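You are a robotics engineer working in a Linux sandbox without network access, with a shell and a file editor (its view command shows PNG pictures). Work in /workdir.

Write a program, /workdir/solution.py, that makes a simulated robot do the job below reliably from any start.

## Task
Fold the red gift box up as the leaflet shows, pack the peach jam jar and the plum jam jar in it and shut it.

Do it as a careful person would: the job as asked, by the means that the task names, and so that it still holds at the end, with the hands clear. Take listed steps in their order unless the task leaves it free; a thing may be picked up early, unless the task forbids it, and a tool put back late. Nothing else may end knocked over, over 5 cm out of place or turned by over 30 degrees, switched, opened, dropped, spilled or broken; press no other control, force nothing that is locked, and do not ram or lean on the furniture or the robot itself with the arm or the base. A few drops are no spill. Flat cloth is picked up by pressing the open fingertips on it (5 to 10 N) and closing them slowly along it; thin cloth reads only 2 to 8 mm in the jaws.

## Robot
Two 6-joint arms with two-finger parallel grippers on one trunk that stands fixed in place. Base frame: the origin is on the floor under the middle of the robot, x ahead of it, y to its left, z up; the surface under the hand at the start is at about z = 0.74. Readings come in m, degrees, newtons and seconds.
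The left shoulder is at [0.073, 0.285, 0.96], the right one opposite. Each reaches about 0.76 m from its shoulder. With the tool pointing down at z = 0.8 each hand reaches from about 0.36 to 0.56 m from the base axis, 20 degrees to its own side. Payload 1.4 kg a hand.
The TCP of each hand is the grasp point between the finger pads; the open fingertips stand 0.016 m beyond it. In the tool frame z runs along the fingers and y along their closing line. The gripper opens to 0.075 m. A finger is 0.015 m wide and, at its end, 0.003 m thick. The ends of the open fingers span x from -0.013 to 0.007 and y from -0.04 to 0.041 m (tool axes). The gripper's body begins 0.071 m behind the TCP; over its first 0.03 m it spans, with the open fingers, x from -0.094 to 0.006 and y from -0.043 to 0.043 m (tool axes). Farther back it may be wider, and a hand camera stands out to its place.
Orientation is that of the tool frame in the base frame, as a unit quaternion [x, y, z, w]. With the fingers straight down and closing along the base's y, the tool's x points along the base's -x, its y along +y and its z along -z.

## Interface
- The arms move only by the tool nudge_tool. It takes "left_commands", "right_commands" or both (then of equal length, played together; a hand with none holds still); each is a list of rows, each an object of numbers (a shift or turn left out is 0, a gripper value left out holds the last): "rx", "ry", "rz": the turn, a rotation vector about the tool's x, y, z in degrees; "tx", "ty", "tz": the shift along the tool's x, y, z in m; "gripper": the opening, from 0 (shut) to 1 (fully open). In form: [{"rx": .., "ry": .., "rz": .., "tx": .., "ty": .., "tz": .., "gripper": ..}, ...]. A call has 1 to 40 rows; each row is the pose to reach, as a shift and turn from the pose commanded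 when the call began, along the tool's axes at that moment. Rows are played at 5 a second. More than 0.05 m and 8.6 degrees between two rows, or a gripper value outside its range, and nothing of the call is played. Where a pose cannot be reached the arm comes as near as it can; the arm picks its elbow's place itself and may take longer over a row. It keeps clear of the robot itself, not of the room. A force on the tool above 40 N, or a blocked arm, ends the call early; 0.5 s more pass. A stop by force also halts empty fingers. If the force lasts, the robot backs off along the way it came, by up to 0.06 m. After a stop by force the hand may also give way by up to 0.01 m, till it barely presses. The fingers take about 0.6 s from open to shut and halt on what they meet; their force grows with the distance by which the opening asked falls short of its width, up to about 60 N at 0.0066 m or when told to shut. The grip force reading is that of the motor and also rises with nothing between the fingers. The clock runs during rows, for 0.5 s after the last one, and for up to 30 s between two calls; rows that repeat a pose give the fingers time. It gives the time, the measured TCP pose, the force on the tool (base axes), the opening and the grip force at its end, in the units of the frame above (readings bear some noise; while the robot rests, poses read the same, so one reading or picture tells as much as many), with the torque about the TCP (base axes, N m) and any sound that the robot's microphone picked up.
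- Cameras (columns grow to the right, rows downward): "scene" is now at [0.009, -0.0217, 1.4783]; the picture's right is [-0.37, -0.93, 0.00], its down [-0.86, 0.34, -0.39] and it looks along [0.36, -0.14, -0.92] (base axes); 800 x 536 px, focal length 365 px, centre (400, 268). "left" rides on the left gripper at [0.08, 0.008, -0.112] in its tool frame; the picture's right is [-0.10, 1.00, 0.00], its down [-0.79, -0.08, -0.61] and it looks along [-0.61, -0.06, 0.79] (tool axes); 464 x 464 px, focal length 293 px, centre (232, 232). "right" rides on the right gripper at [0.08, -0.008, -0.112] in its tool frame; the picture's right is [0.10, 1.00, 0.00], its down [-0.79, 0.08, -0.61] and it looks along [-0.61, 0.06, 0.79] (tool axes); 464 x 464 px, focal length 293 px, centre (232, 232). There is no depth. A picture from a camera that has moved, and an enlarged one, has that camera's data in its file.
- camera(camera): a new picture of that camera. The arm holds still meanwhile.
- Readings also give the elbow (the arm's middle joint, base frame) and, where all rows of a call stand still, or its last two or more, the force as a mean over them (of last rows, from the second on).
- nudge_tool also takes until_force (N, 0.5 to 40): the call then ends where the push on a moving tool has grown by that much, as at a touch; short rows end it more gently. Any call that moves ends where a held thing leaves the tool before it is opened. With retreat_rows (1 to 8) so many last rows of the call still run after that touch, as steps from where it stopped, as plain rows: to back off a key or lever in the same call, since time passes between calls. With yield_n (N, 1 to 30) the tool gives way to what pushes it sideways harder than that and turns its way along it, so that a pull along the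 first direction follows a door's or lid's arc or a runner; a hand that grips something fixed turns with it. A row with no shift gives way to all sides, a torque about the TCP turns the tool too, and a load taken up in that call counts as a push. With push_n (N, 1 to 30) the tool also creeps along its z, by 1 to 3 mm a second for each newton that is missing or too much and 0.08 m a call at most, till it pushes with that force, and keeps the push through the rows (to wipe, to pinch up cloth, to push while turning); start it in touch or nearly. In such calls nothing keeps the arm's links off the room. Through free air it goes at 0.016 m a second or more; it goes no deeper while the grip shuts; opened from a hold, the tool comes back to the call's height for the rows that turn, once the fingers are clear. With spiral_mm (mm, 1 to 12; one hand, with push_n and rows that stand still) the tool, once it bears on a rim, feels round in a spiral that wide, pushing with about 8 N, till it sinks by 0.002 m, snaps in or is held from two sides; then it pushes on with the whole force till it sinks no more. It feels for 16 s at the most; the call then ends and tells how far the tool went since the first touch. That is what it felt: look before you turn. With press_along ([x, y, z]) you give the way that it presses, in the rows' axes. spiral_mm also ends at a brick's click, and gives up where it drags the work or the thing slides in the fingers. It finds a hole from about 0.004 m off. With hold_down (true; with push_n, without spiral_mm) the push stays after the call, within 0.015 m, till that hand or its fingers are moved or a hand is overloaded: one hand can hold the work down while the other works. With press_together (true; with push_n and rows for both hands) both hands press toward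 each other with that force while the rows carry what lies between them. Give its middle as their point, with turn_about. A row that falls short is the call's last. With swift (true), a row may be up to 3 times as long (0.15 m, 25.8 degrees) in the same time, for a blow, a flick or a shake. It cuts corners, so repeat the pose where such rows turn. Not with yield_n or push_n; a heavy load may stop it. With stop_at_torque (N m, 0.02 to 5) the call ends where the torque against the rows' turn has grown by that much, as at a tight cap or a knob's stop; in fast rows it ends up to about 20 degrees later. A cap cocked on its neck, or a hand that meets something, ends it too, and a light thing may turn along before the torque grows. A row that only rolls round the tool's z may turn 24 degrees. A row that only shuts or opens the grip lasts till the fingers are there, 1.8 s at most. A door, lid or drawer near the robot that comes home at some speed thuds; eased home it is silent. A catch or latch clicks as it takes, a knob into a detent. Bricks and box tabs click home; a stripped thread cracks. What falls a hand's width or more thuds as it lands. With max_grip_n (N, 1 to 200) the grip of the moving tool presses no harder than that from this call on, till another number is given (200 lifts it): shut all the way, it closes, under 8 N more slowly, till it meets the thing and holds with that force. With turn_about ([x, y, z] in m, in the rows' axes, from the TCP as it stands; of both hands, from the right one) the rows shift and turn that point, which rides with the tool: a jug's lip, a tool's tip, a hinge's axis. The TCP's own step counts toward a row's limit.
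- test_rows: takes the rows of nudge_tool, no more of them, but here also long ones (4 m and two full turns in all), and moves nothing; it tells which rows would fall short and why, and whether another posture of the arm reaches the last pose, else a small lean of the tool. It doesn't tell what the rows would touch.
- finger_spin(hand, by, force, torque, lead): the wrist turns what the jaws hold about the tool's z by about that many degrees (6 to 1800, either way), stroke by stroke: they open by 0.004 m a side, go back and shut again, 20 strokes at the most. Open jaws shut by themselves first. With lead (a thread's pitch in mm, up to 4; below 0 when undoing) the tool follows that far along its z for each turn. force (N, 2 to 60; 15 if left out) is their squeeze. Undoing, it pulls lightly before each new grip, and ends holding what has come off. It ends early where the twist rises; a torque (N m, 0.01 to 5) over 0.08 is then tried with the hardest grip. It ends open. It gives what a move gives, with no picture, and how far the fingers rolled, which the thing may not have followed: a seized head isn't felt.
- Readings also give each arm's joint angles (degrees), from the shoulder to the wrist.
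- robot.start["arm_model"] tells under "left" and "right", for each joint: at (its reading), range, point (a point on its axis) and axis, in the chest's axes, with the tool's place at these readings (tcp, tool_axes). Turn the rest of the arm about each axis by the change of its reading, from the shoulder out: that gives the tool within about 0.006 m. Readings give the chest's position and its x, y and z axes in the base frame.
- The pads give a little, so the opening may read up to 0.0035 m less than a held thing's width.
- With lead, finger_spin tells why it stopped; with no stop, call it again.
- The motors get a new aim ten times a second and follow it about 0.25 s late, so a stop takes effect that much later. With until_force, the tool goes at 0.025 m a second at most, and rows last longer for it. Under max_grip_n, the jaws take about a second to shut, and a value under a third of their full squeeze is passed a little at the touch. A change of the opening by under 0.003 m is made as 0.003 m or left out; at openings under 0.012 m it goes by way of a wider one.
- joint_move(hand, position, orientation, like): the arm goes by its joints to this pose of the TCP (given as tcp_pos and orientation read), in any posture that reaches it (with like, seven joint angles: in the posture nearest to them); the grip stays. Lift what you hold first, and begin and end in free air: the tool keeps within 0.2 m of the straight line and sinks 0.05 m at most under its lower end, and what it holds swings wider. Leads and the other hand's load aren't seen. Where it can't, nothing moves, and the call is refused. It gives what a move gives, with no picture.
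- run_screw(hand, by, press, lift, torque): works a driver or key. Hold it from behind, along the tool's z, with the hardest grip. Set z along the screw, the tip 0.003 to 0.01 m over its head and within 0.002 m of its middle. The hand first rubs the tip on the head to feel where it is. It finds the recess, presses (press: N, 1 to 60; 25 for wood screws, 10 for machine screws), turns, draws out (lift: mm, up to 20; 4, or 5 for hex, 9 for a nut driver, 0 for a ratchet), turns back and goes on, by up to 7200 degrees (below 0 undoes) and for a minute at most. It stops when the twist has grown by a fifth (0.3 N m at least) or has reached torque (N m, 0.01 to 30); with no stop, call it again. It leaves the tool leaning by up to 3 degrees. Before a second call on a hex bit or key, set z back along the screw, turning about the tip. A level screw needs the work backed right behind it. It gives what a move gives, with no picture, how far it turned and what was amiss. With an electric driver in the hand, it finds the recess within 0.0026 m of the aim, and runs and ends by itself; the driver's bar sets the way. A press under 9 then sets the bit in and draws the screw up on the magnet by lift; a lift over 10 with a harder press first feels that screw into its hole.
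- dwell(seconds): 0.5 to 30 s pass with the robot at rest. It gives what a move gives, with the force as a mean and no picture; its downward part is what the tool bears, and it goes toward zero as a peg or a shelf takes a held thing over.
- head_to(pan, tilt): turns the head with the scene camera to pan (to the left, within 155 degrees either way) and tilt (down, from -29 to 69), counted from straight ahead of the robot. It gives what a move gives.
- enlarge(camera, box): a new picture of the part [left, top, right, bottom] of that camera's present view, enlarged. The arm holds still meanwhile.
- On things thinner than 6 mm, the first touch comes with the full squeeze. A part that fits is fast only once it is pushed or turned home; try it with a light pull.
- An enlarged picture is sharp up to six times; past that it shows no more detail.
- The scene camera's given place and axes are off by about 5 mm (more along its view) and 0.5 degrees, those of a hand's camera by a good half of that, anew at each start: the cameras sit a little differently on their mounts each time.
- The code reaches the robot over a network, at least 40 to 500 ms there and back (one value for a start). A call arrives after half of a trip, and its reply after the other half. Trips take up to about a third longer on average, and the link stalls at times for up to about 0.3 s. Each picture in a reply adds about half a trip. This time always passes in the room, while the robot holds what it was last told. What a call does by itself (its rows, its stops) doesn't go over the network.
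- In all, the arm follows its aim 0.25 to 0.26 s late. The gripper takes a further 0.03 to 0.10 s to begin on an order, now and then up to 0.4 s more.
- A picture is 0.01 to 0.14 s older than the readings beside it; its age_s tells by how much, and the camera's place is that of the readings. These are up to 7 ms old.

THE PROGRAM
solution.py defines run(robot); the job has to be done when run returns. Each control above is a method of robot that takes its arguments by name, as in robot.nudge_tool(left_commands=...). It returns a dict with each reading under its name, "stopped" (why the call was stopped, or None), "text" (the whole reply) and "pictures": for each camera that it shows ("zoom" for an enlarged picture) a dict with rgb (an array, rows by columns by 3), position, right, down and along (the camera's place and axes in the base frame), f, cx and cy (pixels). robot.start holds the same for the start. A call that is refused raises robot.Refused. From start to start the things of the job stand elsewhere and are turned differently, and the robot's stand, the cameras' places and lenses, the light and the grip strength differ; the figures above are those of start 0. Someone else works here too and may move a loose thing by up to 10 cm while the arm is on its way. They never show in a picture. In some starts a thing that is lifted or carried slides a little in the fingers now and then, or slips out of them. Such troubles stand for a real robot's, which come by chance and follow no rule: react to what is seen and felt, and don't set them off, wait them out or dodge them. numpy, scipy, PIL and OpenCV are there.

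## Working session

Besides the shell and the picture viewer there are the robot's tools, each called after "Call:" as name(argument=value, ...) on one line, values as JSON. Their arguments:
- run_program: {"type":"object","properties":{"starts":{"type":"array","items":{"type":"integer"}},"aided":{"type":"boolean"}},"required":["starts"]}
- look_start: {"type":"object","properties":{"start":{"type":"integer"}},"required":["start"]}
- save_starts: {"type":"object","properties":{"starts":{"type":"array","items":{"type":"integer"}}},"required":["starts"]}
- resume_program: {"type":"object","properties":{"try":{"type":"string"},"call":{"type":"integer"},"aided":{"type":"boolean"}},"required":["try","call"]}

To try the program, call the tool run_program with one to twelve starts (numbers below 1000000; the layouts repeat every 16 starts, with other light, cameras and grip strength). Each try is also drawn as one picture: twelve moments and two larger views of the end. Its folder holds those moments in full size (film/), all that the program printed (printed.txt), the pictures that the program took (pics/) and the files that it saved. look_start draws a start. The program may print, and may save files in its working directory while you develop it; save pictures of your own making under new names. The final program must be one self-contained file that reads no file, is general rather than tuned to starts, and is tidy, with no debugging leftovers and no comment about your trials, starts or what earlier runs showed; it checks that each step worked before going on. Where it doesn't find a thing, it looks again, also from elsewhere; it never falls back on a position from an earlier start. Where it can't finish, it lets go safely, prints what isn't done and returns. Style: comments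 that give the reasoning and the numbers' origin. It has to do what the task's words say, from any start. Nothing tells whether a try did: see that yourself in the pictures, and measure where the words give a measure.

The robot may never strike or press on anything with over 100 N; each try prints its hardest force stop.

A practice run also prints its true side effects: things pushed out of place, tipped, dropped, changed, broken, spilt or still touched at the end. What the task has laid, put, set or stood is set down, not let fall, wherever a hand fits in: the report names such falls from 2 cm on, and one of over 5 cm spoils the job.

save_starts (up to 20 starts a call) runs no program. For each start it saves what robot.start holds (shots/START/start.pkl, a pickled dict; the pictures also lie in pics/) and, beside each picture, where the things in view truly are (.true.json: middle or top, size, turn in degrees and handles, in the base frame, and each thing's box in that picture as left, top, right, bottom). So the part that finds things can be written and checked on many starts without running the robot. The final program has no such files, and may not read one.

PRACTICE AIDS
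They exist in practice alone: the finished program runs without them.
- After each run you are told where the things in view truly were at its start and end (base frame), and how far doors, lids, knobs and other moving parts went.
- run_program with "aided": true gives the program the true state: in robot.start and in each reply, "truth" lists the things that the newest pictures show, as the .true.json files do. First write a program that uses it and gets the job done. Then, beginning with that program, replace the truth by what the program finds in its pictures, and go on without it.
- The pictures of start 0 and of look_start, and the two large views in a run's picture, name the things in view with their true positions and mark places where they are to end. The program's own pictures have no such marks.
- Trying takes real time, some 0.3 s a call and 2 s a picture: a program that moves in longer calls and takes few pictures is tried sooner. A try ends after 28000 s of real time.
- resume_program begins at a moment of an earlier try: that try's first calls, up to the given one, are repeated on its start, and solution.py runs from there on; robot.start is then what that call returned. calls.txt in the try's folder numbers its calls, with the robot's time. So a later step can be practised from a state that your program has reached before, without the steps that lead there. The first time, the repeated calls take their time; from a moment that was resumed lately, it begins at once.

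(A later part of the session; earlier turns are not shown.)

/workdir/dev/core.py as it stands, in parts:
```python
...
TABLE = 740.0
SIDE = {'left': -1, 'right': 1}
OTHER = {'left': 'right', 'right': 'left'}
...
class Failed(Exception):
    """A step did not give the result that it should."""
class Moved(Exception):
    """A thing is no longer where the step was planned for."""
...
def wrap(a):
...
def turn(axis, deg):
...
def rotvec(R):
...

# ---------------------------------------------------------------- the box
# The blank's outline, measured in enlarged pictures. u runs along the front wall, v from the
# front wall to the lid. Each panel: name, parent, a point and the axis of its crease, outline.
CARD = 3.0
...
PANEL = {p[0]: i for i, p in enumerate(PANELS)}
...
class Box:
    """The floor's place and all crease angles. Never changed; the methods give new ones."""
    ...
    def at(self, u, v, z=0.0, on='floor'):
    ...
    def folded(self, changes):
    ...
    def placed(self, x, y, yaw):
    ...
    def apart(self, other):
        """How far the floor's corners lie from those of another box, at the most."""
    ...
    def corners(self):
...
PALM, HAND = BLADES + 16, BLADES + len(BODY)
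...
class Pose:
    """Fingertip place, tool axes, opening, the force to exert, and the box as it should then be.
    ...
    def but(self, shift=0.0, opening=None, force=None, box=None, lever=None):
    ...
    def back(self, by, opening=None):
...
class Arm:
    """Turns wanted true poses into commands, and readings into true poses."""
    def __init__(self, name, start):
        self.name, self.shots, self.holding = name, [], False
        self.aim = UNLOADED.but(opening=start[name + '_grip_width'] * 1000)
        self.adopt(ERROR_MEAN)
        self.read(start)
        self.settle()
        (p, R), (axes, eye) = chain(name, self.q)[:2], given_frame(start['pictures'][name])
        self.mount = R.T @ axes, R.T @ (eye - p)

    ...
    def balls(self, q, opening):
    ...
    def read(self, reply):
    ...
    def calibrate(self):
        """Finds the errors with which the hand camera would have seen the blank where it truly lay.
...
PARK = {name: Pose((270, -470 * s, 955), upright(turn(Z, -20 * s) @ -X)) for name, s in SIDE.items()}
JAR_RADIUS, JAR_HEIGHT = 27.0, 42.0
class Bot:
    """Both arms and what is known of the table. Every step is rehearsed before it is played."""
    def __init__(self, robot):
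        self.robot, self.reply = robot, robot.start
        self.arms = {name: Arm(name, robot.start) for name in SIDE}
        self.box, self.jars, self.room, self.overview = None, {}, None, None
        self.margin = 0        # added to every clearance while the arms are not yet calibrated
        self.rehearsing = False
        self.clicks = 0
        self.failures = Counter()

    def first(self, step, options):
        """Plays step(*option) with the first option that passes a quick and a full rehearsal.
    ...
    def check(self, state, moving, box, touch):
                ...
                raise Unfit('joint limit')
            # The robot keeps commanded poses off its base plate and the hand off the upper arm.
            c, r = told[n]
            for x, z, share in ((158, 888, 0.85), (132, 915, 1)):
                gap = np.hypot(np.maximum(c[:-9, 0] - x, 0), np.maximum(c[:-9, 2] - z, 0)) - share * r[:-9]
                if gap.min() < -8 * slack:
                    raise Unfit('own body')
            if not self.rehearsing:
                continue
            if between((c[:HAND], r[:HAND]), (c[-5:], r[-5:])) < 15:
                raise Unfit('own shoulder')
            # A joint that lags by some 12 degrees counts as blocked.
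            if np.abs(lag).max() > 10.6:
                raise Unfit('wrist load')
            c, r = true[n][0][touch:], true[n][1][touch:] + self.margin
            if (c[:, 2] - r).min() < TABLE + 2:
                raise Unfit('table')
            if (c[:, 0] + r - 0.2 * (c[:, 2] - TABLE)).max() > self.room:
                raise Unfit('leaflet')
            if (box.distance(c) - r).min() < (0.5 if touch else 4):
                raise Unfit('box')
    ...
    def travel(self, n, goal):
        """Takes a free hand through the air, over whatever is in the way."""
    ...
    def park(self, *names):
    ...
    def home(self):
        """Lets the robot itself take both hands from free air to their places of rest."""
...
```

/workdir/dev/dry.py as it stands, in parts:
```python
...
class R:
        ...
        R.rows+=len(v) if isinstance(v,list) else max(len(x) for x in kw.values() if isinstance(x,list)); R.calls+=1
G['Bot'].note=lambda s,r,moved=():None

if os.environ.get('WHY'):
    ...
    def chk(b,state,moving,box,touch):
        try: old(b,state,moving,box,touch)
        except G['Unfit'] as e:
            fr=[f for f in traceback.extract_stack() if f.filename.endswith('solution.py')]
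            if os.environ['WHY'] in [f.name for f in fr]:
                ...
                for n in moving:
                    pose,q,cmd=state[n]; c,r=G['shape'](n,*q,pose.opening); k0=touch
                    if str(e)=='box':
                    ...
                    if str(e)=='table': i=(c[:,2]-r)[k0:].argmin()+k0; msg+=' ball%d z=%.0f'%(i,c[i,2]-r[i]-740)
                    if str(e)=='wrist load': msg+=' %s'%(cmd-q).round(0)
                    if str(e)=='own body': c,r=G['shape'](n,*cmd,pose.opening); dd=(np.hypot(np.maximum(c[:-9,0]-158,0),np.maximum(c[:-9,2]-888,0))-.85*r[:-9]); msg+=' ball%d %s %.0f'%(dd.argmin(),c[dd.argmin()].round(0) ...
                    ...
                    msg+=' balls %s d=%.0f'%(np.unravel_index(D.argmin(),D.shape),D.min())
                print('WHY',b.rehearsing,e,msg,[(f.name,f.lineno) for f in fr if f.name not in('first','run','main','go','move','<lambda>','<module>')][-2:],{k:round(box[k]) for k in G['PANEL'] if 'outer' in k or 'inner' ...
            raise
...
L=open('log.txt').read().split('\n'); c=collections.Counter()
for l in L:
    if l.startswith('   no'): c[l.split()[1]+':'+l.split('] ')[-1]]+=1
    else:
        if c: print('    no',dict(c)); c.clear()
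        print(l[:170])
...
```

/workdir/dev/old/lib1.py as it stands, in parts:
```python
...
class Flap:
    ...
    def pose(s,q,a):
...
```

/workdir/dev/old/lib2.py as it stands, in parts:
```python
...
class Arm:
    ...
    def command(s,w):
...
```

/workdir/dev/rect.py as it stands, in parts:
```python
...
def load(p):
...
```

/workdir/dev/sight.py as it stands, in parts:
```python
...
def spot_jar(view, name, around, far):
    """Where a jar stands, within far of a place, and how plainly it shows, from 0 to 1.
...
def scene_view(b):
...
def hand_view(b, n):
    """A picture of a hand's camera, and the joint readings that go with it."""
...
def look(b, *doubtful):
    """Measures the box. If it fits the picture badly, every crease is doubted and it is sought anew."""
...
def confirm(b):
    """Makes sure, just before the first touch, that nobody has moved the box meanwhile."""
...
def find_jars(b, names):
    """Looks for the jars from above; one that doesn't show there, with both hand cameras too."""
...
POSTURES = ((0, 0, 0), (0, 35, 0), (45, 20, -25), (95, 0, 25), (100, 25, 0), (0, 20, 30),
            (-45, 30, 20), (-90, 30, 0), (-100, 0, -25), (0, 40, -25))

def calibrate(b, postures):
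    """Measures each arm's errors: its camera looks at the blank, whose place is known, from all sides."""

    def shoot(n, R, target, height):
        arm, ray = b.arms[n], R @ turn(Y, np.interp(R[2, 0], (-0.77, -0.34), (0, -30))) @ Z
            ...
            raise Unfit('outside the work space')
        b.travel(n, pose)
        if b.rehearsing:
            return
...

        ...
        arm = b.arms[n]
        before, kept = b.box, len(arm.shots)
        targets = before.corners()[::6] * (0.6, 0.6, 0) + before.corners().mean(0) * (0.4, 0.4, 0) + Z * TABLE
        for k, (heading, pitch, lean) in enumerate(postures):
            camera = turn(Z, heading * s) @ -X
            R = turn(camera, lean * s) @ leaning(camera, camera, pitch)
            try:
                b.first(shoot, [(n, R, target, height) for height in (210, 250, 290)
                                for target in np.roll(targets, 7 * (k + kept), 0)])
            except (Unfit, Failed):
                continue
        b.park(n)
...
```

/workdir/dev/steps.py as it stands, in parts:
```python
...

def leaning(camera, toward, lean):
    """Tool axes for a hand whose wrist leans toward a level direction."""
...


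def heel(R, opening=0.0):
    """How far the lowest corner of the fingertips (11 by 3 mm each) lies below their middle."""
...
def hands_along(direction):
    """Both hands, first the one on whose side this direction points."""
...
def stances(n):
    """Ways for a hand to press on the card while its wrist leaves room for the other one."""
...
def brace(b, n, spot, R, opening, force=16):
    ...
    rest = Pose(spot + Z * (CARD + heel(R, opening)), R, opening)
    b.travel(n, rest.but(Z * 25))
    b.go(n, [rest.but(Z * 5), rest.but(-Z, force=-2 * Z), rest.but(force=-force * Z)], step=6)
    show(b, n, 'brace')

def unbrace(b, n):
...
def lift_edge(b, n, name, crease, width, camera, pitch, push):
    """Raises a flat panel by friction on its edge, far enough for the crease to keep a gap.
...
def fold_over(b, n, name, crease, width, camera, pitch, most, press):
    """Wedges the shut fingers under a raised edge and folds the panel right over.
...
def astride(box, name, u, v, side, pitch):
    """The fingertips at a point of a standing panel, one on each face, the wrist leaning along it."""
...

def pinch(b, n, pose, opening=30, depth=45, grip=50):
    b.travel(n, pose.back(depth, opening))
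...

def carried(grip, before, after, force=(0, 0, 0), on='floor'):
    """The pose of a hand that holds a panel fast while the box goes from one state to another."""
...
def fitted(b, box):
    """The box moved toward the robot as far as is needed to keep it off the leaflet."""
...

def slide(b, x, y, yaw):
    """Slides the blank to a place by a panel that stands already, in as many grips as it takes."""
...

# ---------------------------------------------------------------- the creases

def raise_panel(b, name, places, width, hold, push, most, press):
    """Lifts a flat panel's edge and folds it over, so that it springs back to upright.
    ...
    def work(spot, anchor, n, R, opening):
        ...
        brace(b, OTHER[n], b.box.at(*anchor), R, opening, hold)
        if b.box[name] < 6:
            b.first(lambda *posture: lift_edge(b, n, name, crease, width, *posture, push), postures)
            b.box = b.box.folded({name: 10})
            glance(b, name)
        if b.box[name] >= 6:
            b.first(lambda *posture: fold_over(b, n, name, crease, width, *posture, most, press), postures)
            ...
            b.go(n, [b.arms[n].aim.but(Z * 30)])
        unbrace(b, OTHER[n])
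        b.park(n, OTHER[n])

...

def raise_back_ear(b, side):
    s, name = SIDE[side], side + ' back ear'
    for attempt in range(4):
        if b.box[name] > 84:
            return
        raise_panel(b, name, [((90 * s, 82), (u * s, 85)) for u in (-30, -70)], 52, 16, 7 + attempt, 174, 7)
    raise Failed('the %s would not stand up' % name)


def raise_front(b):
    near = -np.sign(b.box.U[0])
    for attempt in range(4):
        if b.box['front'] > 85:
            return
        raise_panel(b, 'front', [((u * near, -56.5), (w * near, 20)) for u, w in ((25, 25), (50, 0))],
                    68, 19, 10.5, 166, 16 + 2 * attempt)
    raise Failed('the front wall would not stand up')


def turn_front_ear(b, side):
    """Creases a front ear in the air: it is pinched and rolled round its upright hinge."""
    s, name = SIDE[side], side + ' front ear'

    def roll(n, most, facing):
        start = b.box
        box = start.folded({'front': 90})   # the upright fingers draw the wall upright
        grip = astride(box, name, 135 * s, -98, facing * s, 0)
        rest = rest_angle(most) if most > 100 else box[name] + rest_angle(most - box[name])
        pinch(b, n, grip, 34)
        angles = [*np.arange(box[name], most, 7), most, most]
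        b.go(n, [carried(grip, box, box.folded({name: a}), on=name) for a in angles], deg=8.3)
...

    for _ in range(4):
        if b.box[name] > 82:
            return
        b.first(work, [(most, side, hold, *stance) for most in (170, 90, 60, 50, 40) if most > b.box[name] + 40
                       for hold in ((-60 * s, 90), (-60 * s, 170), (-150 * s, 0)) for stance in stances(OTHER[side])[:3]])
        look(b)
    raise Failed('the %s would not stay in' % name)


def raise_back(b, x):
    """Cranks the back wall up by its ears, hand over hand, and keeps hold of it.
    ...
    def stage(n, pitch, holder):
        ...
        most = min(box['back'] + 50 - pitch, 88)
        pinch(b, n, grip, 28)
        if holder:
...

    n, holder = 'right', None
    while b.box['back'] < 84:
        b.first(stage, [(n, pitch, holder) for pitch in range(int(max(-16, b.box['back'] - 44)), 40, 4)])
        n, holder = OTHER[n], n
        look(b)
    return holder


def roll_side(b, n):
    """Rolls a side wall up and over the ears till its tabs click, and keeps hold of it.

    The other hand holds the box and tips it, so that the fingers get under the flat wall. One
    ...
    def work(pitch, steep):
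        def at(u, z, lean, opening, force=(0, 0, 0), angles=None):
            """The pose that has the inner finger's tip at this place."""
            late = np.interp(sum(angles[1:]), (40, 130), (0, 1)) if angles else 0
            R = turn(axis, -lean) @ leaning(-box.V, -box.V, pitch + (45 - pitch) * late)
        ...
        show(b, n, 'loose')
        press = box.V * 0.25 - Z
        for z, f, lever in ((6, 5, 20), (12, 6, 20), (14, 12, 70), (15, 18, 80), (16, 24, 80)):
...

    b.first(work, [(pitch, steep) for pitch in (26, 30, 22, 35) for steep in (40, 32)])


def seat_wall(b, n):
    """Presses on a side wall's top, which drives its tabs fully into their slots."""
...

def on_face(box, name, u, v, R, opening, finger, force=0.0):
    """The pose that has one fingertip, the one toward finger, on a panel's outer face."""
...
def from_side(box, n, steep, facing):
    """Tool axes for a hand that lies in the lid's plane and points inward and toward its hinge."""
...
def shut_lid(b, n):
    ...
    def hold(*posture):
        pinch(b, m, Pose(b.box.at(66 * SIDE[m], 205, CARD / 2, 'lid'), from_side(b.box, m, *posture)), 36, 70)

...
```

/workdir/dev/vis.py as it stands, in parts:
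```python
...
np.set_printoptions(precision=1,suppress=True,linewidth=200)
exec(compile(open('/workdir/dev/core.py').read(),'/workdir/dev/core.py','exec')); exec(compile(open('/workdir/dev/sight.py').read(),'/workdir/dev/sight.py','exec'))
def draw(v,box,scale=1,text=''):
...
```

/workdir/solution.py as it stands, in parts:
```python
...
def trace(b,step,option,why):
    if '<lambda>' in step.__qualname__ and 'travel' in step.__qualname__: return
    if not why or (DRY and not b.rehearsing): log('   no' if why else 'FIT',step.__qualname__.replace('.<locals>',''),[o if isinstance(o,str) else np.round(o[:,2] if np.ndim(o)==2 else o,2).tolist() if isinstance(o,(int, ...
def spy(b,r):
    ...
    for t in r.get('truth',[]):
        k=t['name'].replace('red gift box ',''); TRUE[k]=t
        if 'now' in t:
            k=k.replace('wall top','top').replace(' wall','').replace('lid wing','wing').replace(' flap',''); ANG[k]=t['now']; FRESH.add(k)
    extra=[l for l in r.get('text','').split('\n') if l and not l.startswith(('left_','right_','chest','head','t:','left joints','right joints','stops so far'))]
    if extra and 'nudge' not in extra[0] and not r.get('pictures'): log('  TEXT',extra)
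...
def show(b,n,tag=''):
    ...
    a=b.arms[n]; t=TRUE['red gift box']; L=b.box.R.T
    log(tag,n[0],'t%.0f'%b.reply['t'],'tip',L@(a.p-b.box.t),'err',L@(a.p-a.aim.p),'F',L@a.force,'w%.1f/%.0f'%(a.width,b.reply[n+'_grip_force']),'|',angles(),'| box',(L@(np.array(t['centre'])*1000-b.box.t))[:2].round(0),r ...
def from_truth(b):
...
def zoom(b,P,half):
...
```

```bash
cd /workdir && python3 - <<'E'
s=open('dev/steps.py').read()
def rep(a,b,cnt=1):
    global s
    assert a in s,a
    s=s.replace(a,b) if cnt==0 else s.replace(a,b,cnt)
def cut(a,b,new):
    global s
    i=s.index(a); j=s.index(b,i) if b else len(s); s=s[:i]+new+s[j:]
lean=s[s.index('def leaning'):s.index('def heel')]
rep(lean,'')
c=open('dev/core.py').read()
c=c.replace('# ---------------------------------------------------------------- the box\n',lean+'# ---------------------------------------------------------------- the box\n',1); open('dev/core.py','w').write(c)
rep('''    b.travel(n, rest.but(Z * 25))
''','''    b.travel(n, rest.but(Z * 25))
    confirm(b)
''')
cut('def pinch(','def carried','''def pinch(b, n, pose, opening=30, depth=45, grip=50, alone=False):
    """Takes a panel by its faces. A box that the other hand doesn't hold may have been moved."""
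    b.travel(n, pose.back(depth, opening))
    if alone:
        confirm(b)
    b.go(n, [pose.but(opening=opening)], step=12)
    b.go(n, [pose] * 3, max_grip_n=grip)
    show(b, n, 'pinched')
    if not 0.8 < b.arms[n].width < 12:
        raise Failed('the %s hand missed the card' % n)
    b.arms[n].holding = pose


def unpinch(b, n, opening=26, back=50):
    held, b.arms[n].holding = b.arms[n].aim, None
    b.go(n, [held.but(force=held.force / 2)] + [held.back(0, opening)] * 3 + [held.back(back, opening)],
         max_grip_n=200)


''')
cut('def slide(','# ---------------------------------------------------------------- the creases','''def lies_at(b, x, yaw):
    goal = fitted(b, b.box.placed(x, 0, yaw))
    return np.linalg.norm(goal.t - b.box.t) < 25 and abs(wrap(yaw - b.box.yaw)) < 8


def slide(b, x, yaw):
    """Slides the box toward a place in front of the robot by a panel that stands, as far as one grip goes."""
    box, goal = b.box, fitted(b, b.box.placed(x, 0, yaw))
    change = np.array([*(goal.t - box.t)[:2], wrap(yaw - box.yaw)])

    def stroke(share, name, u, v, n, side, pitch):
        grip = astride(box, name, u, v, side, pitch)
        count = int(np.abs(change * share / (25, 25, 6)).max()) + 2
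        states = [fitted(b, box.placed(*(np.array([*box.t[:2], box.yaw]) + change * f)))
                  for f in np.linspace(0, share, count + 1)[1:]]
        pinch(b, n, grip, alone=True)
        b.go(n, [carried(grip, box, state) for state in states], step=15, deg=4)
        show(b, n, 'slid')
        unpinch(b, n)
        b.park(n)

    handles = [('front', u, -100) for u in (45, -45) if box['front'] > 70]
    handles += [(side + ' back ear', 118 * s, 88) for side, s in SIDE.items()
                if box[side + ' back ear'] > 70 and not handles]
    b.first(stroke, [(share, *handle, n, side, pitch) for share in (1, 0.6, 0.3) for pitch in (0, 15, -15, 30)
                     for handle in handles for n in hands_along(box.at(*handle[1:], 0, handle[0])) for side in (1, -1)])
    look(b)


def take_jar(b, n, name, R, height):
    """Grips a jar, after a last look at it with the hand's camera, and returns the grip's pose."""
    place = b.jars[name]
    b.travel(n, Pose(place + Z * height, R, 75).back(60))
    if not b.rehearsing:
        place, plain = spot_jar(hand_view(b, n)[0], name, place, 40)
        jarlog(b, name, place, plain)
        if plain < 0.3 or np.linalg.norm(place - b.jars[name]) > 15:
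            raise Moved('the %s jar has been moved' % name)
    b.jars = {k: p for k, p in b.jars.items() if k != name}
    grip = Pose(place + Z * height, R, 0)
    b.go(n, [grip.back(45, 75), grip.but(opening=75)], step=12)
    b.go(n, [grip] * 3, max_grip_n=30)
    show(b, n, 'jar')
    if not b.rehearsing and abs(b.arms[n].width - 2 * JAR_RADIUS) > 5:
        raise Failed('the %s hand missed the %s jar' % (n, name))
    b.arms[n].holding = grip
    return grip


def leave_jar(b, n, down, opening, away):
    """Sets the jar down with a light push, so that it stands before the fingers open."""
    b.go(n, [down.but(Z * 8), down.but(Z * 4)] + [down.but(-Z, force=-2 * Z)] * 2, step=12)
    show(b, n, 'down')
    b.arms[n].holding = None
    b.go(n, [down.but(opening=opening)] * 3 + [down.but(away, opening)], step=15, max_grip_n=200)


def shift_jar(b, name, n):
    """Sets a jar aside, carrying it just clear of the flat card."""
    goal = np.array([max(330, b.room - 420), -450 * SIDE[n], TABLE])

    def carry(heading, pitch):
        camera = turn(Z, heading) @ -X
        grip = take_jar(b, n, name, leaning(camera, camera, pitch), 12)
        down = grip.but((goal - grip.p) * (1, 1, 0))
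        b.go(n, [grip.but(Z * 14), down.but(Z * 14)], step=15)
        leave_jar(b, n, down, 75, -60 * grip.R[:, 2])
        b.jars = {**b.jars, name: goal}
        b.park(n)

    b.first(carry, [(heading, pitch) for pitch in (0, 15, -15, 30) for heading in (0, 45, -45, 90, -90)])


''')
cut('        if b.box[name] < 6:','        unbrace(b, OTHER[n])\n        b.park','''        if b.box[name] < 6:
            b.first(lambda *posture: lift_edge(b, n, name, crease, width, *posture, push), postures)
            b.box = b.box.folded({name: 10})
        b.first(lambda *posture: fold_over(b, n, name, crease, width, *posture, most, press), postures)
''')
cut('''    look(b)


def raise_back_ear''','def turn_front_ear','''

def raise_back_ear(b, side):
    s, name = SIDE[side], side + ' back ear'
    push = min(6 + b.tries[raise_back_ear, side], 10)
    raise_panel(b, name, [((90 * s, 82), (u * s, 85)) for u in (-30, -70)], 52, 16, push, 174, 7)
    look(b, name)


def raise_front(b):
    """Folds the front wall over. Where the hands can't get at it, a back ear serves to turn the blank."""
    near = -np.sign(b.box.U[0])
    try:
        raise_panel(b, 'front', [((u * near, -56.5), (w * near, 20)) for u, w in ((25, 25), (50, 0))],
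                    68, 19, 10.5, 166, 16)
    except Unfit:
        if b.arms['left'].aim.p[2] < 900 or b.arms['right'].aim.p[2] < 900:
            raise
        if max(b.box[side + ' back ear'] for side in SIDE) > 70:
            return slide(b, max(360, b.room - 370), 0 if abs(b.box.yaw) < 90 else 180)
        try:
            return raise_back_ear(b, 'left')
        except Unfit:
            return raise_back_ear(b, 'right')
    # The floor has pushed the ears outward.
    b.box = b.box.folded({side + ' front ear': -34 for side in SIDE})
    look(b, 'front', 'left front ear', 'right front ear')


''')
rep('''        unbrace(b, OTHER[n])
        unpinch(b, n, 20)''','''        unbrace(b, OTHER[n])
        unpinch(b, n, 20)''')
cut('''    for _ in range(4):
        if b.box[name] > 82:''','def raise_back(','''    b.first(work, [(most, side, hold, *stance) for most in (170, 90, 60, 50, 40) if most > b.box[name] + 40
                   for hold in ((-60 * s, 90), (-60 * s, 170), (-150 * s, 0)) for stance in stances(OTHER[side])[:3]])
    look(b, name)


''')
rep('pinch(b, n, grip, 28)','pinch(b, n, grip, 28, alone=not holder)')
cut("    n, holder = 'right', None",'def roll_side','''    n, holder = 'right', None
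    for _ in range(5):
        b.first(stage, [(n, pitch, holder) for pitch in range(int(max(-16, b.box['back'] - 44)), 40, 4)])
        look(b, 'back')
        if b.box['back'] > 83:
            return n
        n, holder = OTHER[n], n
    raise Failed('the back wall would not come up')


''')
rep('(40, 130), (0, 1))','(130, 175), (0, 1))')
cut("        press = box.V * 0.25 - Z","    b.first(work, [(pitch, steep)",'''        press, clicks = box.V * 0.25 - Z, b.clicks
        for z, f, lever in ((6, 5, 20), (12, 6, 20), (14, 12, 70), (15, 18, 80), (16, 24, 80), (17, 28, 80)):
            b.go(n, [clamp.but(-Z * z, force=press * f, lever=-clamp.R[:, 2] * lever)] * 3, touch=PALM)
            show(b, n, 'press %d' % f)
            if f > 20 and (b.rehearsing or b.clicks >= clicks + 2):
                break
        b.go(n, [clamp.but(-Z * 12, lever=0)] * 2 + [clamp.but(-Z * 8, 14)] * 3, touch=PALM)
        b.go(n, [clamp.but(-Z * 8)] * 4, max_grip_n=60)
        b.arms[n].holding = clamp
        b.box = b.box.folded({n + ' top': 81, n + ' inner': 99})
        show(b, n, 'held')

''')
cut('def seat_wall','def on_face','''def raise_walls(b):
    """Raises the back wall and rolls in the side walls, which lock the ears and so hold the box together."""
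    standing = [n for n in SIDE if b.box[n + ' outer'] > 80]
    if standing:
        n = standing[0]
        pinch(b, n, astride(b.box, n + ' outer', 120 * SIDE[n], 30, SIDE[n], 45).but(-b.box.U * SIDE[n] * 3), 26, 80, 60, True)
    else:
        holder = raise_back(b, WORK_X - 5)
        n = OTHER[holder]
        roll_side(b, n)
        unpinch(b, holder)
        b.park(holder)
        look(b, 'back')
        checkpoint(b, 'side1')
    roll_side(b, OTHER[n])
    for n in SIDE:
        unpinch(b, n, 24, 80)
    b.park()
    look(b, 'left outer', 'right outer')


# ---------------------------------------------------------------- packing and shutting

def pack_jar(b, name, n):
    """Sets a jar into this hand's half of the box. The hand leans back from the standing lid."""
    s = SIDE[n]
    u = s * np.clip(62 + s * min(b.packed.values(), default=-31 * s), 31, 50)

    def carry(pitch, heading):
        box, camera = b.box, turn(Z, heading * s) @ -X
        grip = take_jar(b, n, name, leaning(camera, camera, pitch), 15)
        confirm(b)
        down = Pose(box.at(u, 0, CARD + 15), leaning(-box.V, -box.V, pitch))
        beside = down.but(box.U * s * 150 - box.V * 30 + Z * 10)
        b.go(n, [grip.but(Z * 13), beside], step=20, deg=5)
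        b.go(n, [beside.but(Z * 72), down.but(Z * 82), down.but(Z * 82)], step=18)
        show(b, n, 'above')
        confirm(b)
        leave_jar(b, n, down, 63, Z * 70 - box.V * 15)
        b.park(n)

    b.first(carry, [(pitch, heading) for pitch in (26, 32, 38) for heading in (0, -30, 30, -60)])
    look(b)


''')
rep("from_side(b.box, m, *posture)), 36, 70)","from_side(b.box, m, *posture)), 36, 70, alone=True)")
s='\n'.join(l for l in s.split('\n') if not l.strip().startswith('zoom('))
s=s.rstrip('\n')+'''
    look(b, 'lid', 'tuck', 'left wing', 'right wing')


# ---------------------------------------------------------------- the whole job

WORK_X = 385   # the floor's middle, where both hands reach all panels
JARS = ('peach', 'plum')


def let_go(b, n):
    """Frees a hand from whatever it touches. A jar is first put back where it was taken."""
    arm = b.arms[n]
    grip, arm.holding = arm.holding, None
    if grip and arm.width > 40:
        b.go(n, [arm.aim.but(force=(0, 0, 0)), grip.but(Z * max(arm.p[2] - grip.p[2], 14))], touch=HAND)
        leave_jar(b, n, grip, 75, Z * 60)
    elif np.linalg.norm(arm.p - PARK[n].p) > 40:
        loose = Pose(arm.p, arm.R, np.clip(arm.width + 20, 24, 75))
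        b.first(lambda away: b.go(n, [loose] * 3 + [away], step=12, touch=HAND, max_grip_n=200),
                [(loose.back(80),), (loose.back(45).but(Z * 35),), (loose.but(Z * 70),), (loose.back(40),)])


def retreat(b):
    """Brings both hands clear of the work after a step has gone wrong."""
    for n in sorted(SIDE, key=lambda n: b.arms[n].holding is not None):
        for move in (let_go, Bot.park):
            try:
                move(b, n)
            except (Unfit, Failed, b.robot.Refused) as error:
                trouble(b, 'retreat', error)
    b.home()


def take_stock(b):
    """Finds the jars that are not in the box yet."""
    find_jars(b, [name for name in JARS if name not in b.packed])
    for name, place in b.jars.items():
        u, v, _ = b.box.R.T @ (place - b.box.t)
        if abs(u) < 65 and abs(v) < 35 and min(b.box[side + ' outer'] for side in SIDE) > 80:
            b.packed[name] = u
    b.jars = {name: place for name, place in b.jars.items() if name not in b.packed}


def next_step(b):
    """The first thing that is still to be done, and its arguments, judged from what has been seen."""
    box, shots = b.box, min(len(arm.shots) for arm in b.arms.values())
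    flat = [side for side in SIDE if box[side + ' outer'] < 80]
    hands = {name: hands_along(place - sum(b.jars.values()) / 2 * (len(b.jars) - 1))[0] for name, place in b.jars.items()}
    if not b.jars and box['lid'] > 85:
        return None
    if shots < 6:
        return calibrate, POSTURES, 20
    for name, place in b.jars.items():
        if flat and abs(place[1]) < 380:
            return shift_jar, name, hands[name]
    if box['front'] < 75:
        return raise_front,
    if not lies_at(b, WORK_X, -90):
        return slide, WORK_X, -90
    if not b.tries[calibrate, POSTURES[1::2], 4]:
        return calibrate, POSTURES[1::2], 4
    for step, panel in ((turn_front_ear, ' front ear'), (raise_back_ear, ' back ear')):
        for side in flat:
            if box[side + panel] < 82:
                return step, side
    if flat:
        return raise_walls,
    for name in b.jars:
        return pack_jar, name, hands[name]
    return shut_lid, 'right'


def work(b):
    while True:
        take_stock(b)
        step = next_step(b)
        checkpoint(b, step)
        if step is None:
            return
        b.tries[step] += 1
        if b.tries[step] > 6:
            raise Failed('%s keeps failing' % step[0].__name__.replace('_', ' '))
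        try:
            step[0](b, *step[1:])
        except (Unfit, Failed, Moved, b.robot.Refused) as error:
            trouble(b, step[0].__name__, error)
            retreat(b)
            look(b, *list(PANEL)[1:])
'''
open('dev/steps.py','w').write(s)

c=open('dev/core.py').read()
c=c.replace("self.name, self.shots, self.holding = name, [], False","self.name, self.shots, self.holding = name, [], None")
c=c.replace("self.box, self.jars, self.room, self.overview = None, {}, None, None","self.box, self.jars, self.packed, self.room, self.overview = None, {}, {}, None, None")
c=c.replace("        self.failures = Counter()","        self.tries, self.failures = Counter(), Counter()")
open('dev/core.py','w').write(c)
c=open('dev/sight.py').read()
c=c.replace("def calibrate(b, postures):","def calibrate(b, postures, margin):").replace('''            try:
                b.first(shoot,''','''            b.margin = margin
            try:
                b.first(shoot,''').replace('''                continue
        b.park(n)
''','''                continue
            finally:
                b.margin = 0
        b.park(n)
''').replace('''        before, kept = b.box, len(arm.shots)
''','''        before, kept = b.box, len(arm.shots)
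        if kept > min(len(a.shots) for a in b.arms.values()) + 5:
            continue
''')
open('dev/sight.py','w').write(c)
E
cat > dev/truth.py <<'E'


# ---------------------------------------------------------------- DEV: truth and log
import os, time, pickle, traceback
np.set_printoptions(precision=1, suppress=True, linewidth=200)
LOG=open('log.txt','w'); DRY=False; TRUE={}; ANG={}; FRESH=set(); GAUGE=[np.eye(3),np.zeros(3)]; OVERRIDE=True; CNT=Counter()
def log(*a): print(*a,file=LOG); LOG.flush()
def dump(kind,d):
    CNT[kind]+=1; os.makedirs('data',exist_ok=True); pickle.dump(d,open('data/%s%03d.pkl'%(kind,CNT[kind]),'wb'))
def trace(b,step,option,why):
    if 'travel' in step.__qualname__ or ('shoot' in step.__qualname__ and not DRY): return
    if not why or (DRY and not b.rehearsing): log('   no' if why else 'FIT',step.__qualname__.replace('.<locals>',''),[o if isinstance(o,str) else np.round(o[:,2] if np.ndim(o)==2 else o,2).tolist() if isinstance(o,(int,float,tuple,np.ndarray,np.number)) else '.' for o in option],why or '')
def spy(b,r):
    extra=[l for l in r.get('text','').split('\n') if l and not l.startswith(('left_','right_','chest','head','t:','left joints','right joints','stops so far'))]
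    if extra and 'nudge' not in extra[0] and not r.get('pictures'): log('  TEXT',extra)
def absorb(r):
    FRESH.clear()
    for t in r.get('truth',[]):
        k=t['name'].replace('red gift box ',''); TRUE[k]=t
        if 'now' in t:
            k=k.replace('wall top','top').replace(' wall','').replace('lid wing','wing').replace(' flap',''); ANG[k]=t['now']; FRESH.add(k)
def ab(k): return ''.join(w[0] for w in k.split()).upper() if ' ' in k else k
def angles(): return ' '.join('%s=%.0f'%(ab(k),ANG[k]) for k in sorted(FRESH) if abs(ANG[k])>1.6)
def gauged(t): p=GAUGE[0]@(np.array(t['centre'])*1000)+GAUGE[1]; p[2]=TABLE; return p
def true_state():
    t=TRUE['red gift box']; return Box(GAUGE[0]@turn(Z,t['yaw']),gauged(t)).folded(ANG)
def show(b,n,tag=''):
    if b.rehearsing or DRY: return
    a=b.arms[n]; L=b.box.R.T; tail=''
    if TRUE: t=true_state(); tail='| %s | box %s %d %s'%(angles(),(L@(t.t-b.box.t))[:2].round(0),round(wrap(t.yaw-b.box.yaw)),TRUE['red gift box']['tilt'])
    log(tag,n[0],'t%.0f'%b.reply['t'],'tip',L@(a.p-b.box.t),'err',L@(a.p-a.aim.p),'F',L@a.force,'w%.1f/%.0f'%(a.width,b.reply[n+'_grip_force']),tail)
def shot(b,n,view,seen,found):
    a=b.arms[n]; log('shot',n[0],'found %d/%d'%(found.sum(),len(found)),'off',(seen.t+seen.R@seen.R.T@(a.p-seen.t)*0+seen.R@b.box.R.T@(a.p-b.box.t)-a.p),rotvec(seen.R@b.box.R.T),'lag',a.q-a.command,'dp',a.p-a.aim.p)
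    dump('sag',(n,a.q,a.command))
def jarlog(b,name,place,plain):
    log('jar seen',name,'%.2f'%plain,'vs scene',(place-b.jars[name])[:2],'vs truth',(place-gauged(TRUE[name+' jam jar']))[:2] if TRUE else '')
def trouble(b,where,e): log('TROUBLE',where,repr(e),'t%.0f'%b.reply['t'],[(f.name,f.lineno) for f in traceback.extract_tb(e.__traceback__) if f.name not in('first','work','go','<lambda>')][-5:])
_track=track
def track(view,box,doubtful):
    got,share=_track(view,box,doubtful); caller=traceback.extract_stack()[-2].name
    est=' '.join('%s=%.0f'%(ab(k),got[k]) for k in PANEL if abs(got[k])>2.5)
    if not TRUE: log('see',caller,'%.2f'%share,got.t[:2],'%.1f'%got.yaw,est); t=None
    else:
        t=true_state(); d={k:got[k]-t[k] for k in FRESH}; worst={ab(k):round(v) for k,v in d.items() if abs(v)>2.5}
        bad=got.apart(t)>5 or (caller=='look' and any(abs(v)>7 for k,v in d.items() if 'top' not in k and 'inner' not in k))
        log('SEE-BAD' if bad else 'see',caller,CNT['look']+1,'%.2f'%share,(got.t-t.t)[:2],'%.1f'%wrap(got.yaw-t.yaw),worst or '')
        if bad and OVERRIDE: got,share=got.placed(*t.t[:2],t.yaw).folded({k:t[k] for k in FRESH}),1
    dump('look',dict(pic=dict(LAST[0],rgb=cv2.imencode('.png',LAST[0]['rgb'])[1]),R=view.R,eye=view.eye,free=cv2.imencode('.png',np.uint8(view.free))[1],prior=(box.R,box.t,box.angles),doubtful=doubtful,true=t and (t.R,t.t,t.angles),fresh=set(FRESH),caller=caller))
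    return got,share
LAST=[None]
class Counted:
    def __init__(s,robot,n=0): s._r,s.n,s.start=robot,n,robot.start; s.Refused=getattr(robot,'Refused',KeyError); absorb(robot.start)
    def __getattr__(s,k):
        def f(**kw):
            r=getattr(s._r,k)(**kw); s.n+=1; absorb(r or {})
            if r and r.get('pictures'): LAST[0]=list(r['pictures'].values())[-1]
            return r
        return f
def startno(): return int(os.getcwd().split('start')[-1]) if 'start' in os.getcwd() else int(os.environ.get('ST',2))
def checkpoint(b,step):
    tag=step if isinstance(step,str) else step[0].__name__+''.join('_'+a for a in step[1:] if isinstance(a,str)) if step else 'done'
    est=' '.join('%s=%.0f'%(ab(k),b.box[k]) for k in PANEL if abs(b.box[k])>2.5)
    if DRY: return log('--',tag,b.box.t[:2].round(0),round(b.box.yaw),est)
    def flat(v): return ('Pose',dict(vars(v),box=None)) if isinstance(v,Pose) else ('Box',v.R,v.t,v.angles) if isinstance(v,Box) else v
    d={k:v for k,v in vars(b).items() if k not in('robot','reply','arms','box','overview','tries')}
    arms={n:dict({k:flat(v) for k,v in vars(a).items()},shots=[tuple(map(flat,s)) for s in a.shots]) for n,a in b.arms.items()}
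    tries={(k[0].__name__,*k[1:]):v for k,v in b.tries.items()}; o=b.overview
    os.makedirs('ck',exist_ok=True); pickle.dump((d,arms,flat(b.box),tries,(o.R,o.eye),b.robot.n,TRUE,ANG,GAUGE),open(f'ck/{b.robot.n}.pkl','wb'))
    log('==',tag,'call',b.robot.n,'t%.0f'%b.reply['t'],'cpu%.0f'%time.process_time(),b.box.t[:2].round(0),round(b.box.yaw),est,'| jars',{k:(p-gauged(TRUE[k+' jam jar']))[:2].round(0).tolist() for k,p in b.jars.items() if np.linalg.norm(p-gauged(TRUE[k+' jam jar']))>3.5} if TRUE else '',{k:round(v) for k,v in b.packed.items()} or '')
def resume(robot,run,call):
    d,arms,box,tries,frame,n,t,a,g=pickle.load(open(f'/workdir/runs/{run}/ck/{call}.pkl','rb'))
    def un(v): return Pose(**v[1]) if isinstance(v,tuple) and isinstance(v[0],str) and v[0]=='Pose' else Box(*v[1:]) if isinstance(v,tuple) and isinstance(v[0],str) and v[0]=='Box' else v
    b=Bot.__new__(Bot); vars(b).update(d); b.robot,b.reply,b.box=Counted(robot,n),robot.start,un(box); TRUE.update(t); ANG.update(a); GAUGE[:]=g; b.arms={}
    for k,st in arms.items(): b.arms[k]=Arm.__new__(Arm); vars(b.arms[k]).update({x:un(v) for x,v in st.items() if x!='shots'},shots=[tuple(map(un,s)) for s in st['shots']])
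    b.tries=Counter({(globals()[k[0]],*k[1:]):v for k,v in tries.items() if k[0] in globals()})
    class F: R,eye=frame
    b.overview=F
    if not DRY: scene_view(b)
    return b
def begin(robot):
    b=Bot(Counted(robot)); b.home(); survey(b)
    if TRUE:
        t=true_state(); GAUGE[0]=b.box.R@t.R.T; GAUGE[1]=b.box.t-GAUGE[0]@t.t
        log('survey',(b.box.t-t.t)[:2],'%.1f'%wrap(b.box.yaw-t.yaw),'room',b.room,'vs',[590,780,720,620,720,760,625,670,750,600,740,710,770,720,690,680][startno()%16])
    return b
def run(robot):
    if DRY: return main(robot)
    try: main(robot)
    except Exception as e:
        log('ERROR',repr(e),[(f.name,f.lineno) for f in traceback.extract_tb(e.__traceback__) if f.name!='first'])
        robot.camera(camera='scene')
E
cat > dev/all.py <<'E'


def main(robot):
    work(begin(robot))
E
cat > dev/mk.sh <<'E'
#!/bin/bash
cd /workdir; cat dev/core.py dev/sight.py dev/truth.py dev/steps.py dev/$1.py > solution.py
E
python3 - <<'E'
s=open('/workdir/dev/dry.py').read()
s=s.replace("G['Bot'].note=lambda s,r,moved=():None\n",'''G['Bot'].note=lambda s,r:None
g=G; Rp=R
st['text']=''; R.Refused=KeyError; R.joint_move=lambda s,**k:None
def survey(b):
    b.box=g['true_state'](); b.room=float(os.environ.get('ROOM',[590,780,720,620,720,760,625,670,750,600,740,710,770,720,690,680][int(N)%16]))
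    b.jars={k.split()[0]:g['gauged'](t) for k,t in g['TRUE'].items() if 'jar' in k}
G['survey']=survey; G['look']=lambda b,*a:None; G['confirm']=lambda b:None; G['find_jars']=lambda b,n:None; G['jarlog']=lambda *a:None
G['hand_view']=lambda b,n:(None,None); G['spot_jar']=lambda v,n,p,f:(p,1)
src_cal=G['calibrate']
class V:
    def search(s,*a): return None
def fakefit(*a): return None,None,np.zeros(1)
G['hand_view']=lambda b,n:(V(),None); G['fit']=fakefit
def shot(b,n,*a): b.arms[n].shots.append(0); G['log']('   no shot ok [] '+n)
G['shot']=shot
_tj=G['take_jar']
def take_jar(b,n,name,Rr,h):
    m=b.rehearsing; old=G['JAR_RADIUS']; _go=b.go
    def go(n,poses,**o):
        _go(n,poses,**o)
        if o.get('max_grip_n')==30: b.arms[n].width=54
    b.go=go
    try: return _tj(b,n,name,Rr,h)
    finally: del b.go
G['take_jar']=take_jar
_pj=G['pack_jar']
def pack_jar(b,name,n): _pj(b,name,n); b.packed[name]=31*G['SIDE'][n]
G['pack_jar']=pack_jar
def trouble(b,w,e): raise e
G['trouble']=trouble
''').replace("pose,q,cmd=state[n]; c,r=G['shape'](n,*q,pose.opening)","pose,q,cmd,lag=state[n]; c,r=b.arms[n].balls(q,pose.opening)").replace("(cmd-q).round(0)","lag.round(0)")
s=s.replace("if l.startswith('   no'): c[","if l.startswith('FIT') and ('shoot' in l or 'lambda' in l): continue\n    if l.startswith('   no'): c[")
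s=s.replace("if c: print('    no',dict(c)); c.clear()","if c and not os.environ.get('Q'): print('    no',dict(c))\n        c.clear()")
open('/workdir/dev/dry.py','w').write(s)
E
export OMP_NUM_THREADS=1; dev/mk.sh all; python3 dev/dry.py 2 | cut -c1-220
```

```text
survey [0. 0.] 0.0 room 720.0 vs 720
-- calibrate [408. -59.] -94 
    no {'calibrate.shoot:outside the work space': 241, 'shot:left': 6, 'calibrate.shoot:out of reach': 47, 'calibrate.shoot:joint limit': 54, 'shot:right': 7}
-- shift_jar_peach_left [408. -59.] -94 
FIT shift_jar.carry [0, 0] 
-- shift_jar_plum_right [408. -59.] -94 
    no {'shift_jar.carry:own body': 1}
FIT shift_jar.carry [45, 0] 
-- raise_front [408. -59.] -94 
    no {'raise_panel.work:joint limit': 14, 'raise_panel.work:wrist load': 7, 'raise_panel.work:other arm': 11}
FIT raise_panel.work [[-90, 82], [30, 85], 'left', [0.34, 0.41, -0.85], 40] 
    no {'raise_panel.work.<lambda>:joint limit': 2}
-- raise_front [408. -59.] -94 LBE=93
    no {'raise_panel.work:joint limit': 14, 'raise_panel.work:wrist load': 6, 'raise_panel.work:other arm': 11, 'raise_panel.work:box': 1, 'slide.stroke:joint limit': 4, 'slide.stroke:out of reach': 9}
FIT slide.stroke [1, 'left back ear', -118, 88, 'left', -1, 30] 
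-- raise_front [360.   0.] -180 LBE=93
    no {'raise_panel.work:other arm': 6, 'raise_panel.work:wrist load': 1}
FIT raise_panel.work [[25.0, -56.5], [25.0, 20.0], 'left', [0.0, 0.26, -0.97], 0] 
    no {'raise_panel.work.<lambda>:joint limit': 3, 'raise_panel.work.<lambda>:other arm': 1}
-- slide [360.   0.] -180 front=89 LFE=-34 LBE=93 RFE=-34
    no {'slide.stroke:joint limit': 3}
FIT slide.stroke [1, 'front', 45, -100, 'right', -1, 0] 
-- calibrate [385.   0.] -90 front=89 LFE=-34 LBE=93 RFE=-34
    no {'shot:left': 4, 'calibrate.shoot:outside the work space': 91, 'calibrate.shoot:joint limit': 4, 'calibrate.shoot:out of reach': 29, 'shot:right': 4}
-- turn_front_ear_left [385.   0.] -90 front=89 LFE=-34 LBE=93 RFE=-34
    no {'turn_front_ear.work:joint limit': 16, 'turn_front_ear.work:out of reach': 2}
FIT turn_front_ear.work [60, 'left', [60, 90], [0.34, 0.41, -0.85], 40] 
    no {'turn_front_ear.work.<lambda>:joint limit': 1}
-- turn_front_ear_left [385.   0.] -90 front=89 LFE=13 LBE=93 RFE=-34
    no {'turn_front_ear.work:joint limit': 2}
FIT turn_front_ear.work [170, 'left', [60, 90], [-0.18, 0.5, -0.85], 40] 
-- turn_front_ear_right [385.   0.] -90 front=89 LFE=91 LBE=93 RFE=-34
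    no {'turn_front_ear.work:box': 5, 'turn_front_ear.work:joint limit': 12, 'turn_front_ear.work:out of reach': 2}
FIT turn_front_ear.work [60, 'right', [-60, 90], [0.09, -0.52, -0.85], 40] 
    no {'turn_front_ear.work.<lambda>:joint limit': 1}
-- turn_front_ear_right [385.   0.] -90 front=89 LFE=91 LBE=93 RFE=13
    no {'turn_front_ear.work:box': 2, 'turn_front_ear.work:joint limit': 1}
FIT turn_front_ear.work [170, 'right', [-60, 170], [0.34, -0.41, -0.85], 40] 
-- raise_back_ear_right [385.   0.] -90 front=89 LFE=91 LBE=93 RFE=91
FIT raise_panel.work [[90, 82], [-30, 85], 'right', [0.34, -0.41, -0.85], 40] 
-- raise_walls [385.   0.] -90 front=89 LFE=91 LBE=93 RFE=91 RBE=93
    no {'raise_back.stage:out of reach': 4}
FIT raise_back.stage ['right', 0, '.'] 
FIT raise_back.stage ['left', 6, 'right'] 
FIT roll_side.work [26, 40] 
-- side1 [380.   0.] -90 front=89 back=88 LFE=91 LBE=93 RFE=91 RBE=93 RO=90 RT=81 RI=99
FIT roll_side.work [26, 40] 
-- pack_jar_peach_left [380.   0.] -90 front=89 back=88 LFE=91 LBE=93 LO=90 LT=81 LI=99 RFE=91 RBE=93 RO=90 RT=81 RI=99
    no {'pack_jar.carry:own body': 1}
FIT pack_jar.carry [26, -30] 
-- pack_jar_plum_right [380.   0.] -90 front=89 back=88 LFE=91 LBE=93 LO=90 LT=81 LI=99 RFE=91 RBE=93 RO=90 RT=81 RI=99
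    no {'pack_jar.carry:own body': 1}
FIT pack_jar.carry [26, -30] 
-- shut_lid_right [380.   0.] -90 front=89 back=88 LFE=91 LBE=93 LO=90 LT=81 LI=99 RFE=91 RBE=93 RO=90 RT=81 RI=99
FIT shut_lid.hold [45, -1] 
    no {'shut_lid.first_wing:joint limit': 1, 'shut_lid.first_wing:box': 1}
FIT shut_lid.first_wing [40, -1] 
FIT shut_lid.second_wing [30, -1] 
FIT shut_lid.tuck [15, 1] 
-- done [380.   0.] -90 front=89 back=88 lid=90 tuck=90 LFE=91 LBE=93 LO=90 LT=81 LI=99 LW=92 RFE=91 RBE=93 RO=90 RT=81 RI=99 RW=92

rows 2630 calls 246 sim~ 747.4 cpu 16
```

```bash
cd /workdir && python3 - <<'E'
c=open('dev/sight.py').read()
a=c.index('    def shoot(n, R, target'); b=c.index('        b.travel(n, pose)')
c=c[:a]+'''    def worth(arm, pose):
        """How much of the blank the camera would have near by, in the part that the hand leaves free."""
        x, y, z = ((b.box.corners() - pose.p - pose.R @ arm.mount[1]) @ pose.R @ arm.mount[0]).T
        return (1 / z[(np.abs(x) < 0.75 * z) & (y > -0.75 * z) & (y < 0.25 * z)]).sum()

    def shoot(n, pose):
        arm = b.arms[n]
'''+c[b:]
a=c.index('        targets = before.corners()'); b=c.index('            except (Unfit, Failed):\n                continue')
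c=c[:a]+'''        for heading, pitch, lean in postures:
            camera = turn(Z, heading * s) @ -X
            R = turn(camera, lean * s) @ leaning(camera, camera, pitch)
            poses = [Pose((x, y * s, TABLE + z), R) for x in range(240, 481, 60) for y in range(-260, 141, 80)
                     for z in (75, 130)]
            b.margin = margin
            try:
                b.first(shoot, [(n, pose) for pose in sorted(poses, key=lambda pose: -worth(arm, pose))[:40]])
'''+c[b:]
open('dev/sight.py','w').write(c)
s=open('dev/dry.py').read()
s=s.replace("G['log']('   no shot ok [] '+n)","G['log']('   no shot ok [] '+n); os.environ.get('SH') and G['log']('shot',n,b.arms[n].command.round(0),b.arms[n].aim.p.round(0))")
open('dev/dry.py','w').write(s)
E
export OMP_NUM_THREADS=1; dev/mk.sh all; SH=1 Q=1 python3 dev/dry.py 0 | grep -v '^FIT' | cut -c1-220
```

```text
Error Unfit('own body') ['run', 'main', 'work', 'trouble', 'work', 'turn_front_ear'] 485
survey [0. 0.] 0.0 room 590.0 vs 590
-- calibrate [ 279. -140.] -121 
shot left [63. 57. 40. 82. 89. 63.] [ 240. -140.  870.]
shot left [ 51.  43.  83.  30. 116.  46.] [420. -60. 815.]
shot left [ 46.  32. 103.  22.  66.  10.] [300. -60. 815.]
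shot left [ 76.  31.  90.  50. 113. -21.] [240. -60. 870.]
shot left [ 38.  30. 101.  36.  68. -59.] [360.  20. 815.]
shot left [ 59.  44.  70.  82. 122.  58.] [300.  20. 870.]
shot left [ 49.  37.  95.  70. 118.  94.] [300. 100. 815.]
shot left [ 53.  42.  93.   1. 108.  55.] [ 420. -140.  815.]
shot right [ 23.  12. 113.  55.  90.  23.] [ 300. -180.  870.]
shot right [ 27.   4. 143.   1. 105.  23.] [ 360. -180.  815.]
shot right [ -8.   5. 140.  43.  59. -50.] [ 240. -260.  815.]
shot right [ 38. -38. 156.  40. 103. -60.] [ 240. -260.  870.]
shot right [   1.    7.  134.   44.   65. -100.] [ 300. -260.  815.]
shot right [ 67.  39.  79.  82. 119.  67.] [240. -20. 870.]
shot right [ 43.  45.  81.  73. 120.  87.] [ 360. -100.  815.]
shot right [  6. -50. 160.  46.  97. 104.] [ 240. -260.  870.]
shot right [ -8.   0. 157. -17.  66.  10.] [ 360. -260.  815.]
-- shift_jar_peach_left [ 279. -140.] -121 
-- raise_front [ 279. -140.] -121 
-- raise_front [ 279. -140.] -121 LBE=93
-- raise_front [346.   0.] -180 LBE=93
-- slide [346.   0.] -180 front=89 LFE=-34 LBE=93 RFE=-34
-- calibrate [284.   0.] -90 front=89 LFE=-34 LBE=93 RFE=-34
shot left [ 50.  24. 115.  17. 116.  45.] [360.  20. 815.]
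shot left [ 56.  12. 133.  18. 109. -42.] [300. 100. 815.]
shot left [ 67.  39.  79.  82. 119.  67.] [240.  20. 870.]
shot left [ 31.   7. 151. -24.  93.  39.] [360. 100. 815.]
shot right [ 50.  24. 115.  17. 116.  45.] [360. -20. 815.]
shot right [ 56.  12. 133.  18. 109. -42.] [ 300. -100.  815.]
shot right [ 67.  39.  79.  82. 119.  67.] [240. -20. 870.]
shot right [ 31.   7. 151. -24.  93.  39.] [ 360. -100.  815.]
-- turn_front_ear_left [284.   0.] -90 front=89 LFE=-34 LBE=93 RFE=-34

rows 1036 calls 74 sim~ 273.8 cpu 8
```

```bash
cd /workdir && cat > dev/t1.py <<'E'


def main(robot):
    b = begin(robot); b.jars = {}; b.room = 800
    for x, yaw in ((320,-90),(340,-90),(355,-90),(370,-90),(385,-90),(410,-90),(310,-110),(310,-120),(330,-120),(330,-135),(350,-135),(335,-150)):
        b.box = Box(turn(Z, yaw), (x, 0, TABLE)).folded({'front': 85, 'left front ear': -34, 'right front ear': -34})
        log('--', x, yaw, 'needs room', round(b.box.corners()[:, 0].max() + 10))
        try:
            for k in range(4):
                if b.box['left front ear'] < 82: turn_front_ear(b, 'left')
        except Unfit as e: log('--   unfit', e)
E
export OMP_NUM_THREADS=1; dev/mk.sh t1; Q=1 python3 dev/dry.py 2 | cut -c1-220
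```

```text
survey [0. 0.] 0.0 room 720.0 vs 720
-- 320 -90 needs room 626
FIT turn_front_ear.work [60, 'left', [60, 90], [0.34, 0.41, -0.85], 40] 
FIT turn_front_ear.work [170, 'left', [60, 90], [-0.18, 0.5, -0.85], 40] 
-- 340 -90 needs room 646
FIT turn_front_ear.work [60, 'left', [60, 90], [0.34, 0.41, -0.85], 40] 
FIT turn_front_ear.work [170, 'left', [60, 90], [-0.18, 0.5, -0.85], 40] 
-- 355 -90 needs room 662
FIT turn_front_ear.work [60, 'left', [60, 90], [0.34, 0.41, -0.85], 40] 
FIT turn_front_ear.work [170, 'left', [60, 90], [-0.18, 0.5, -0.85], 40] 
-- 370 -90 needs room 676
FIT turn_front_ear.work [60, 'left', [60, 90], [0.34, 0.41, -0.85], 40] 
FIT turn_front_ear.work [170, 'left', [60, 90], [-0.18, 0.5, -0.85], 40] 
-- 385 -90 needs room 692
FIT turn_front_ear.work [60, 'left', [60, 90], [0.34, 0.41, -0.85], 40] 
FIT turn_front_ear.work [170, 'left', [60, 90], [-0.18, 0.5, -0.85], 40] 
-- 410 -90 needs room 716
FIT turn_front_ear.work [50, 'left', [60, 90], [0.34, 0.41, -0.85], 40] 
FIT turn_front_ear.work [170, 'left', [60, 90], [-0.18, 0.5, -0.85], 40] 
-- 310 -110 needs room 619
FIT turn_front_ear.work [40, 'left', [60, 90], [0.34, 0.41, -0.85], 40] 
FIT turn_front_ear.work [170, 'left', [60, 90], [0.09, 0.52, -0.85], 40] 
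-- 310 -120 needs room 607
--   unfit joint limit
-- 330 -120 needs room 627
--   unfit joint limit
-- 330 -135 needs room 595
FIT turn_front_ear.work [170, 'left', [60, 90], [0.34, 0.41, -0.85], 40] 
-- 350 -135 needs room 615
FIT turn_front_ear.work [170, 'left', [60, 90], [0.34, 0.41, -0.85], 40] 
-- 335 -150 needs room 573
FIT turn_front_ear.work [170, 'left', [60, 90], [0.34, 0.41, -0.85], 40] 

rows 2320 calls 187 sim~ 632.3 cpu 16
```

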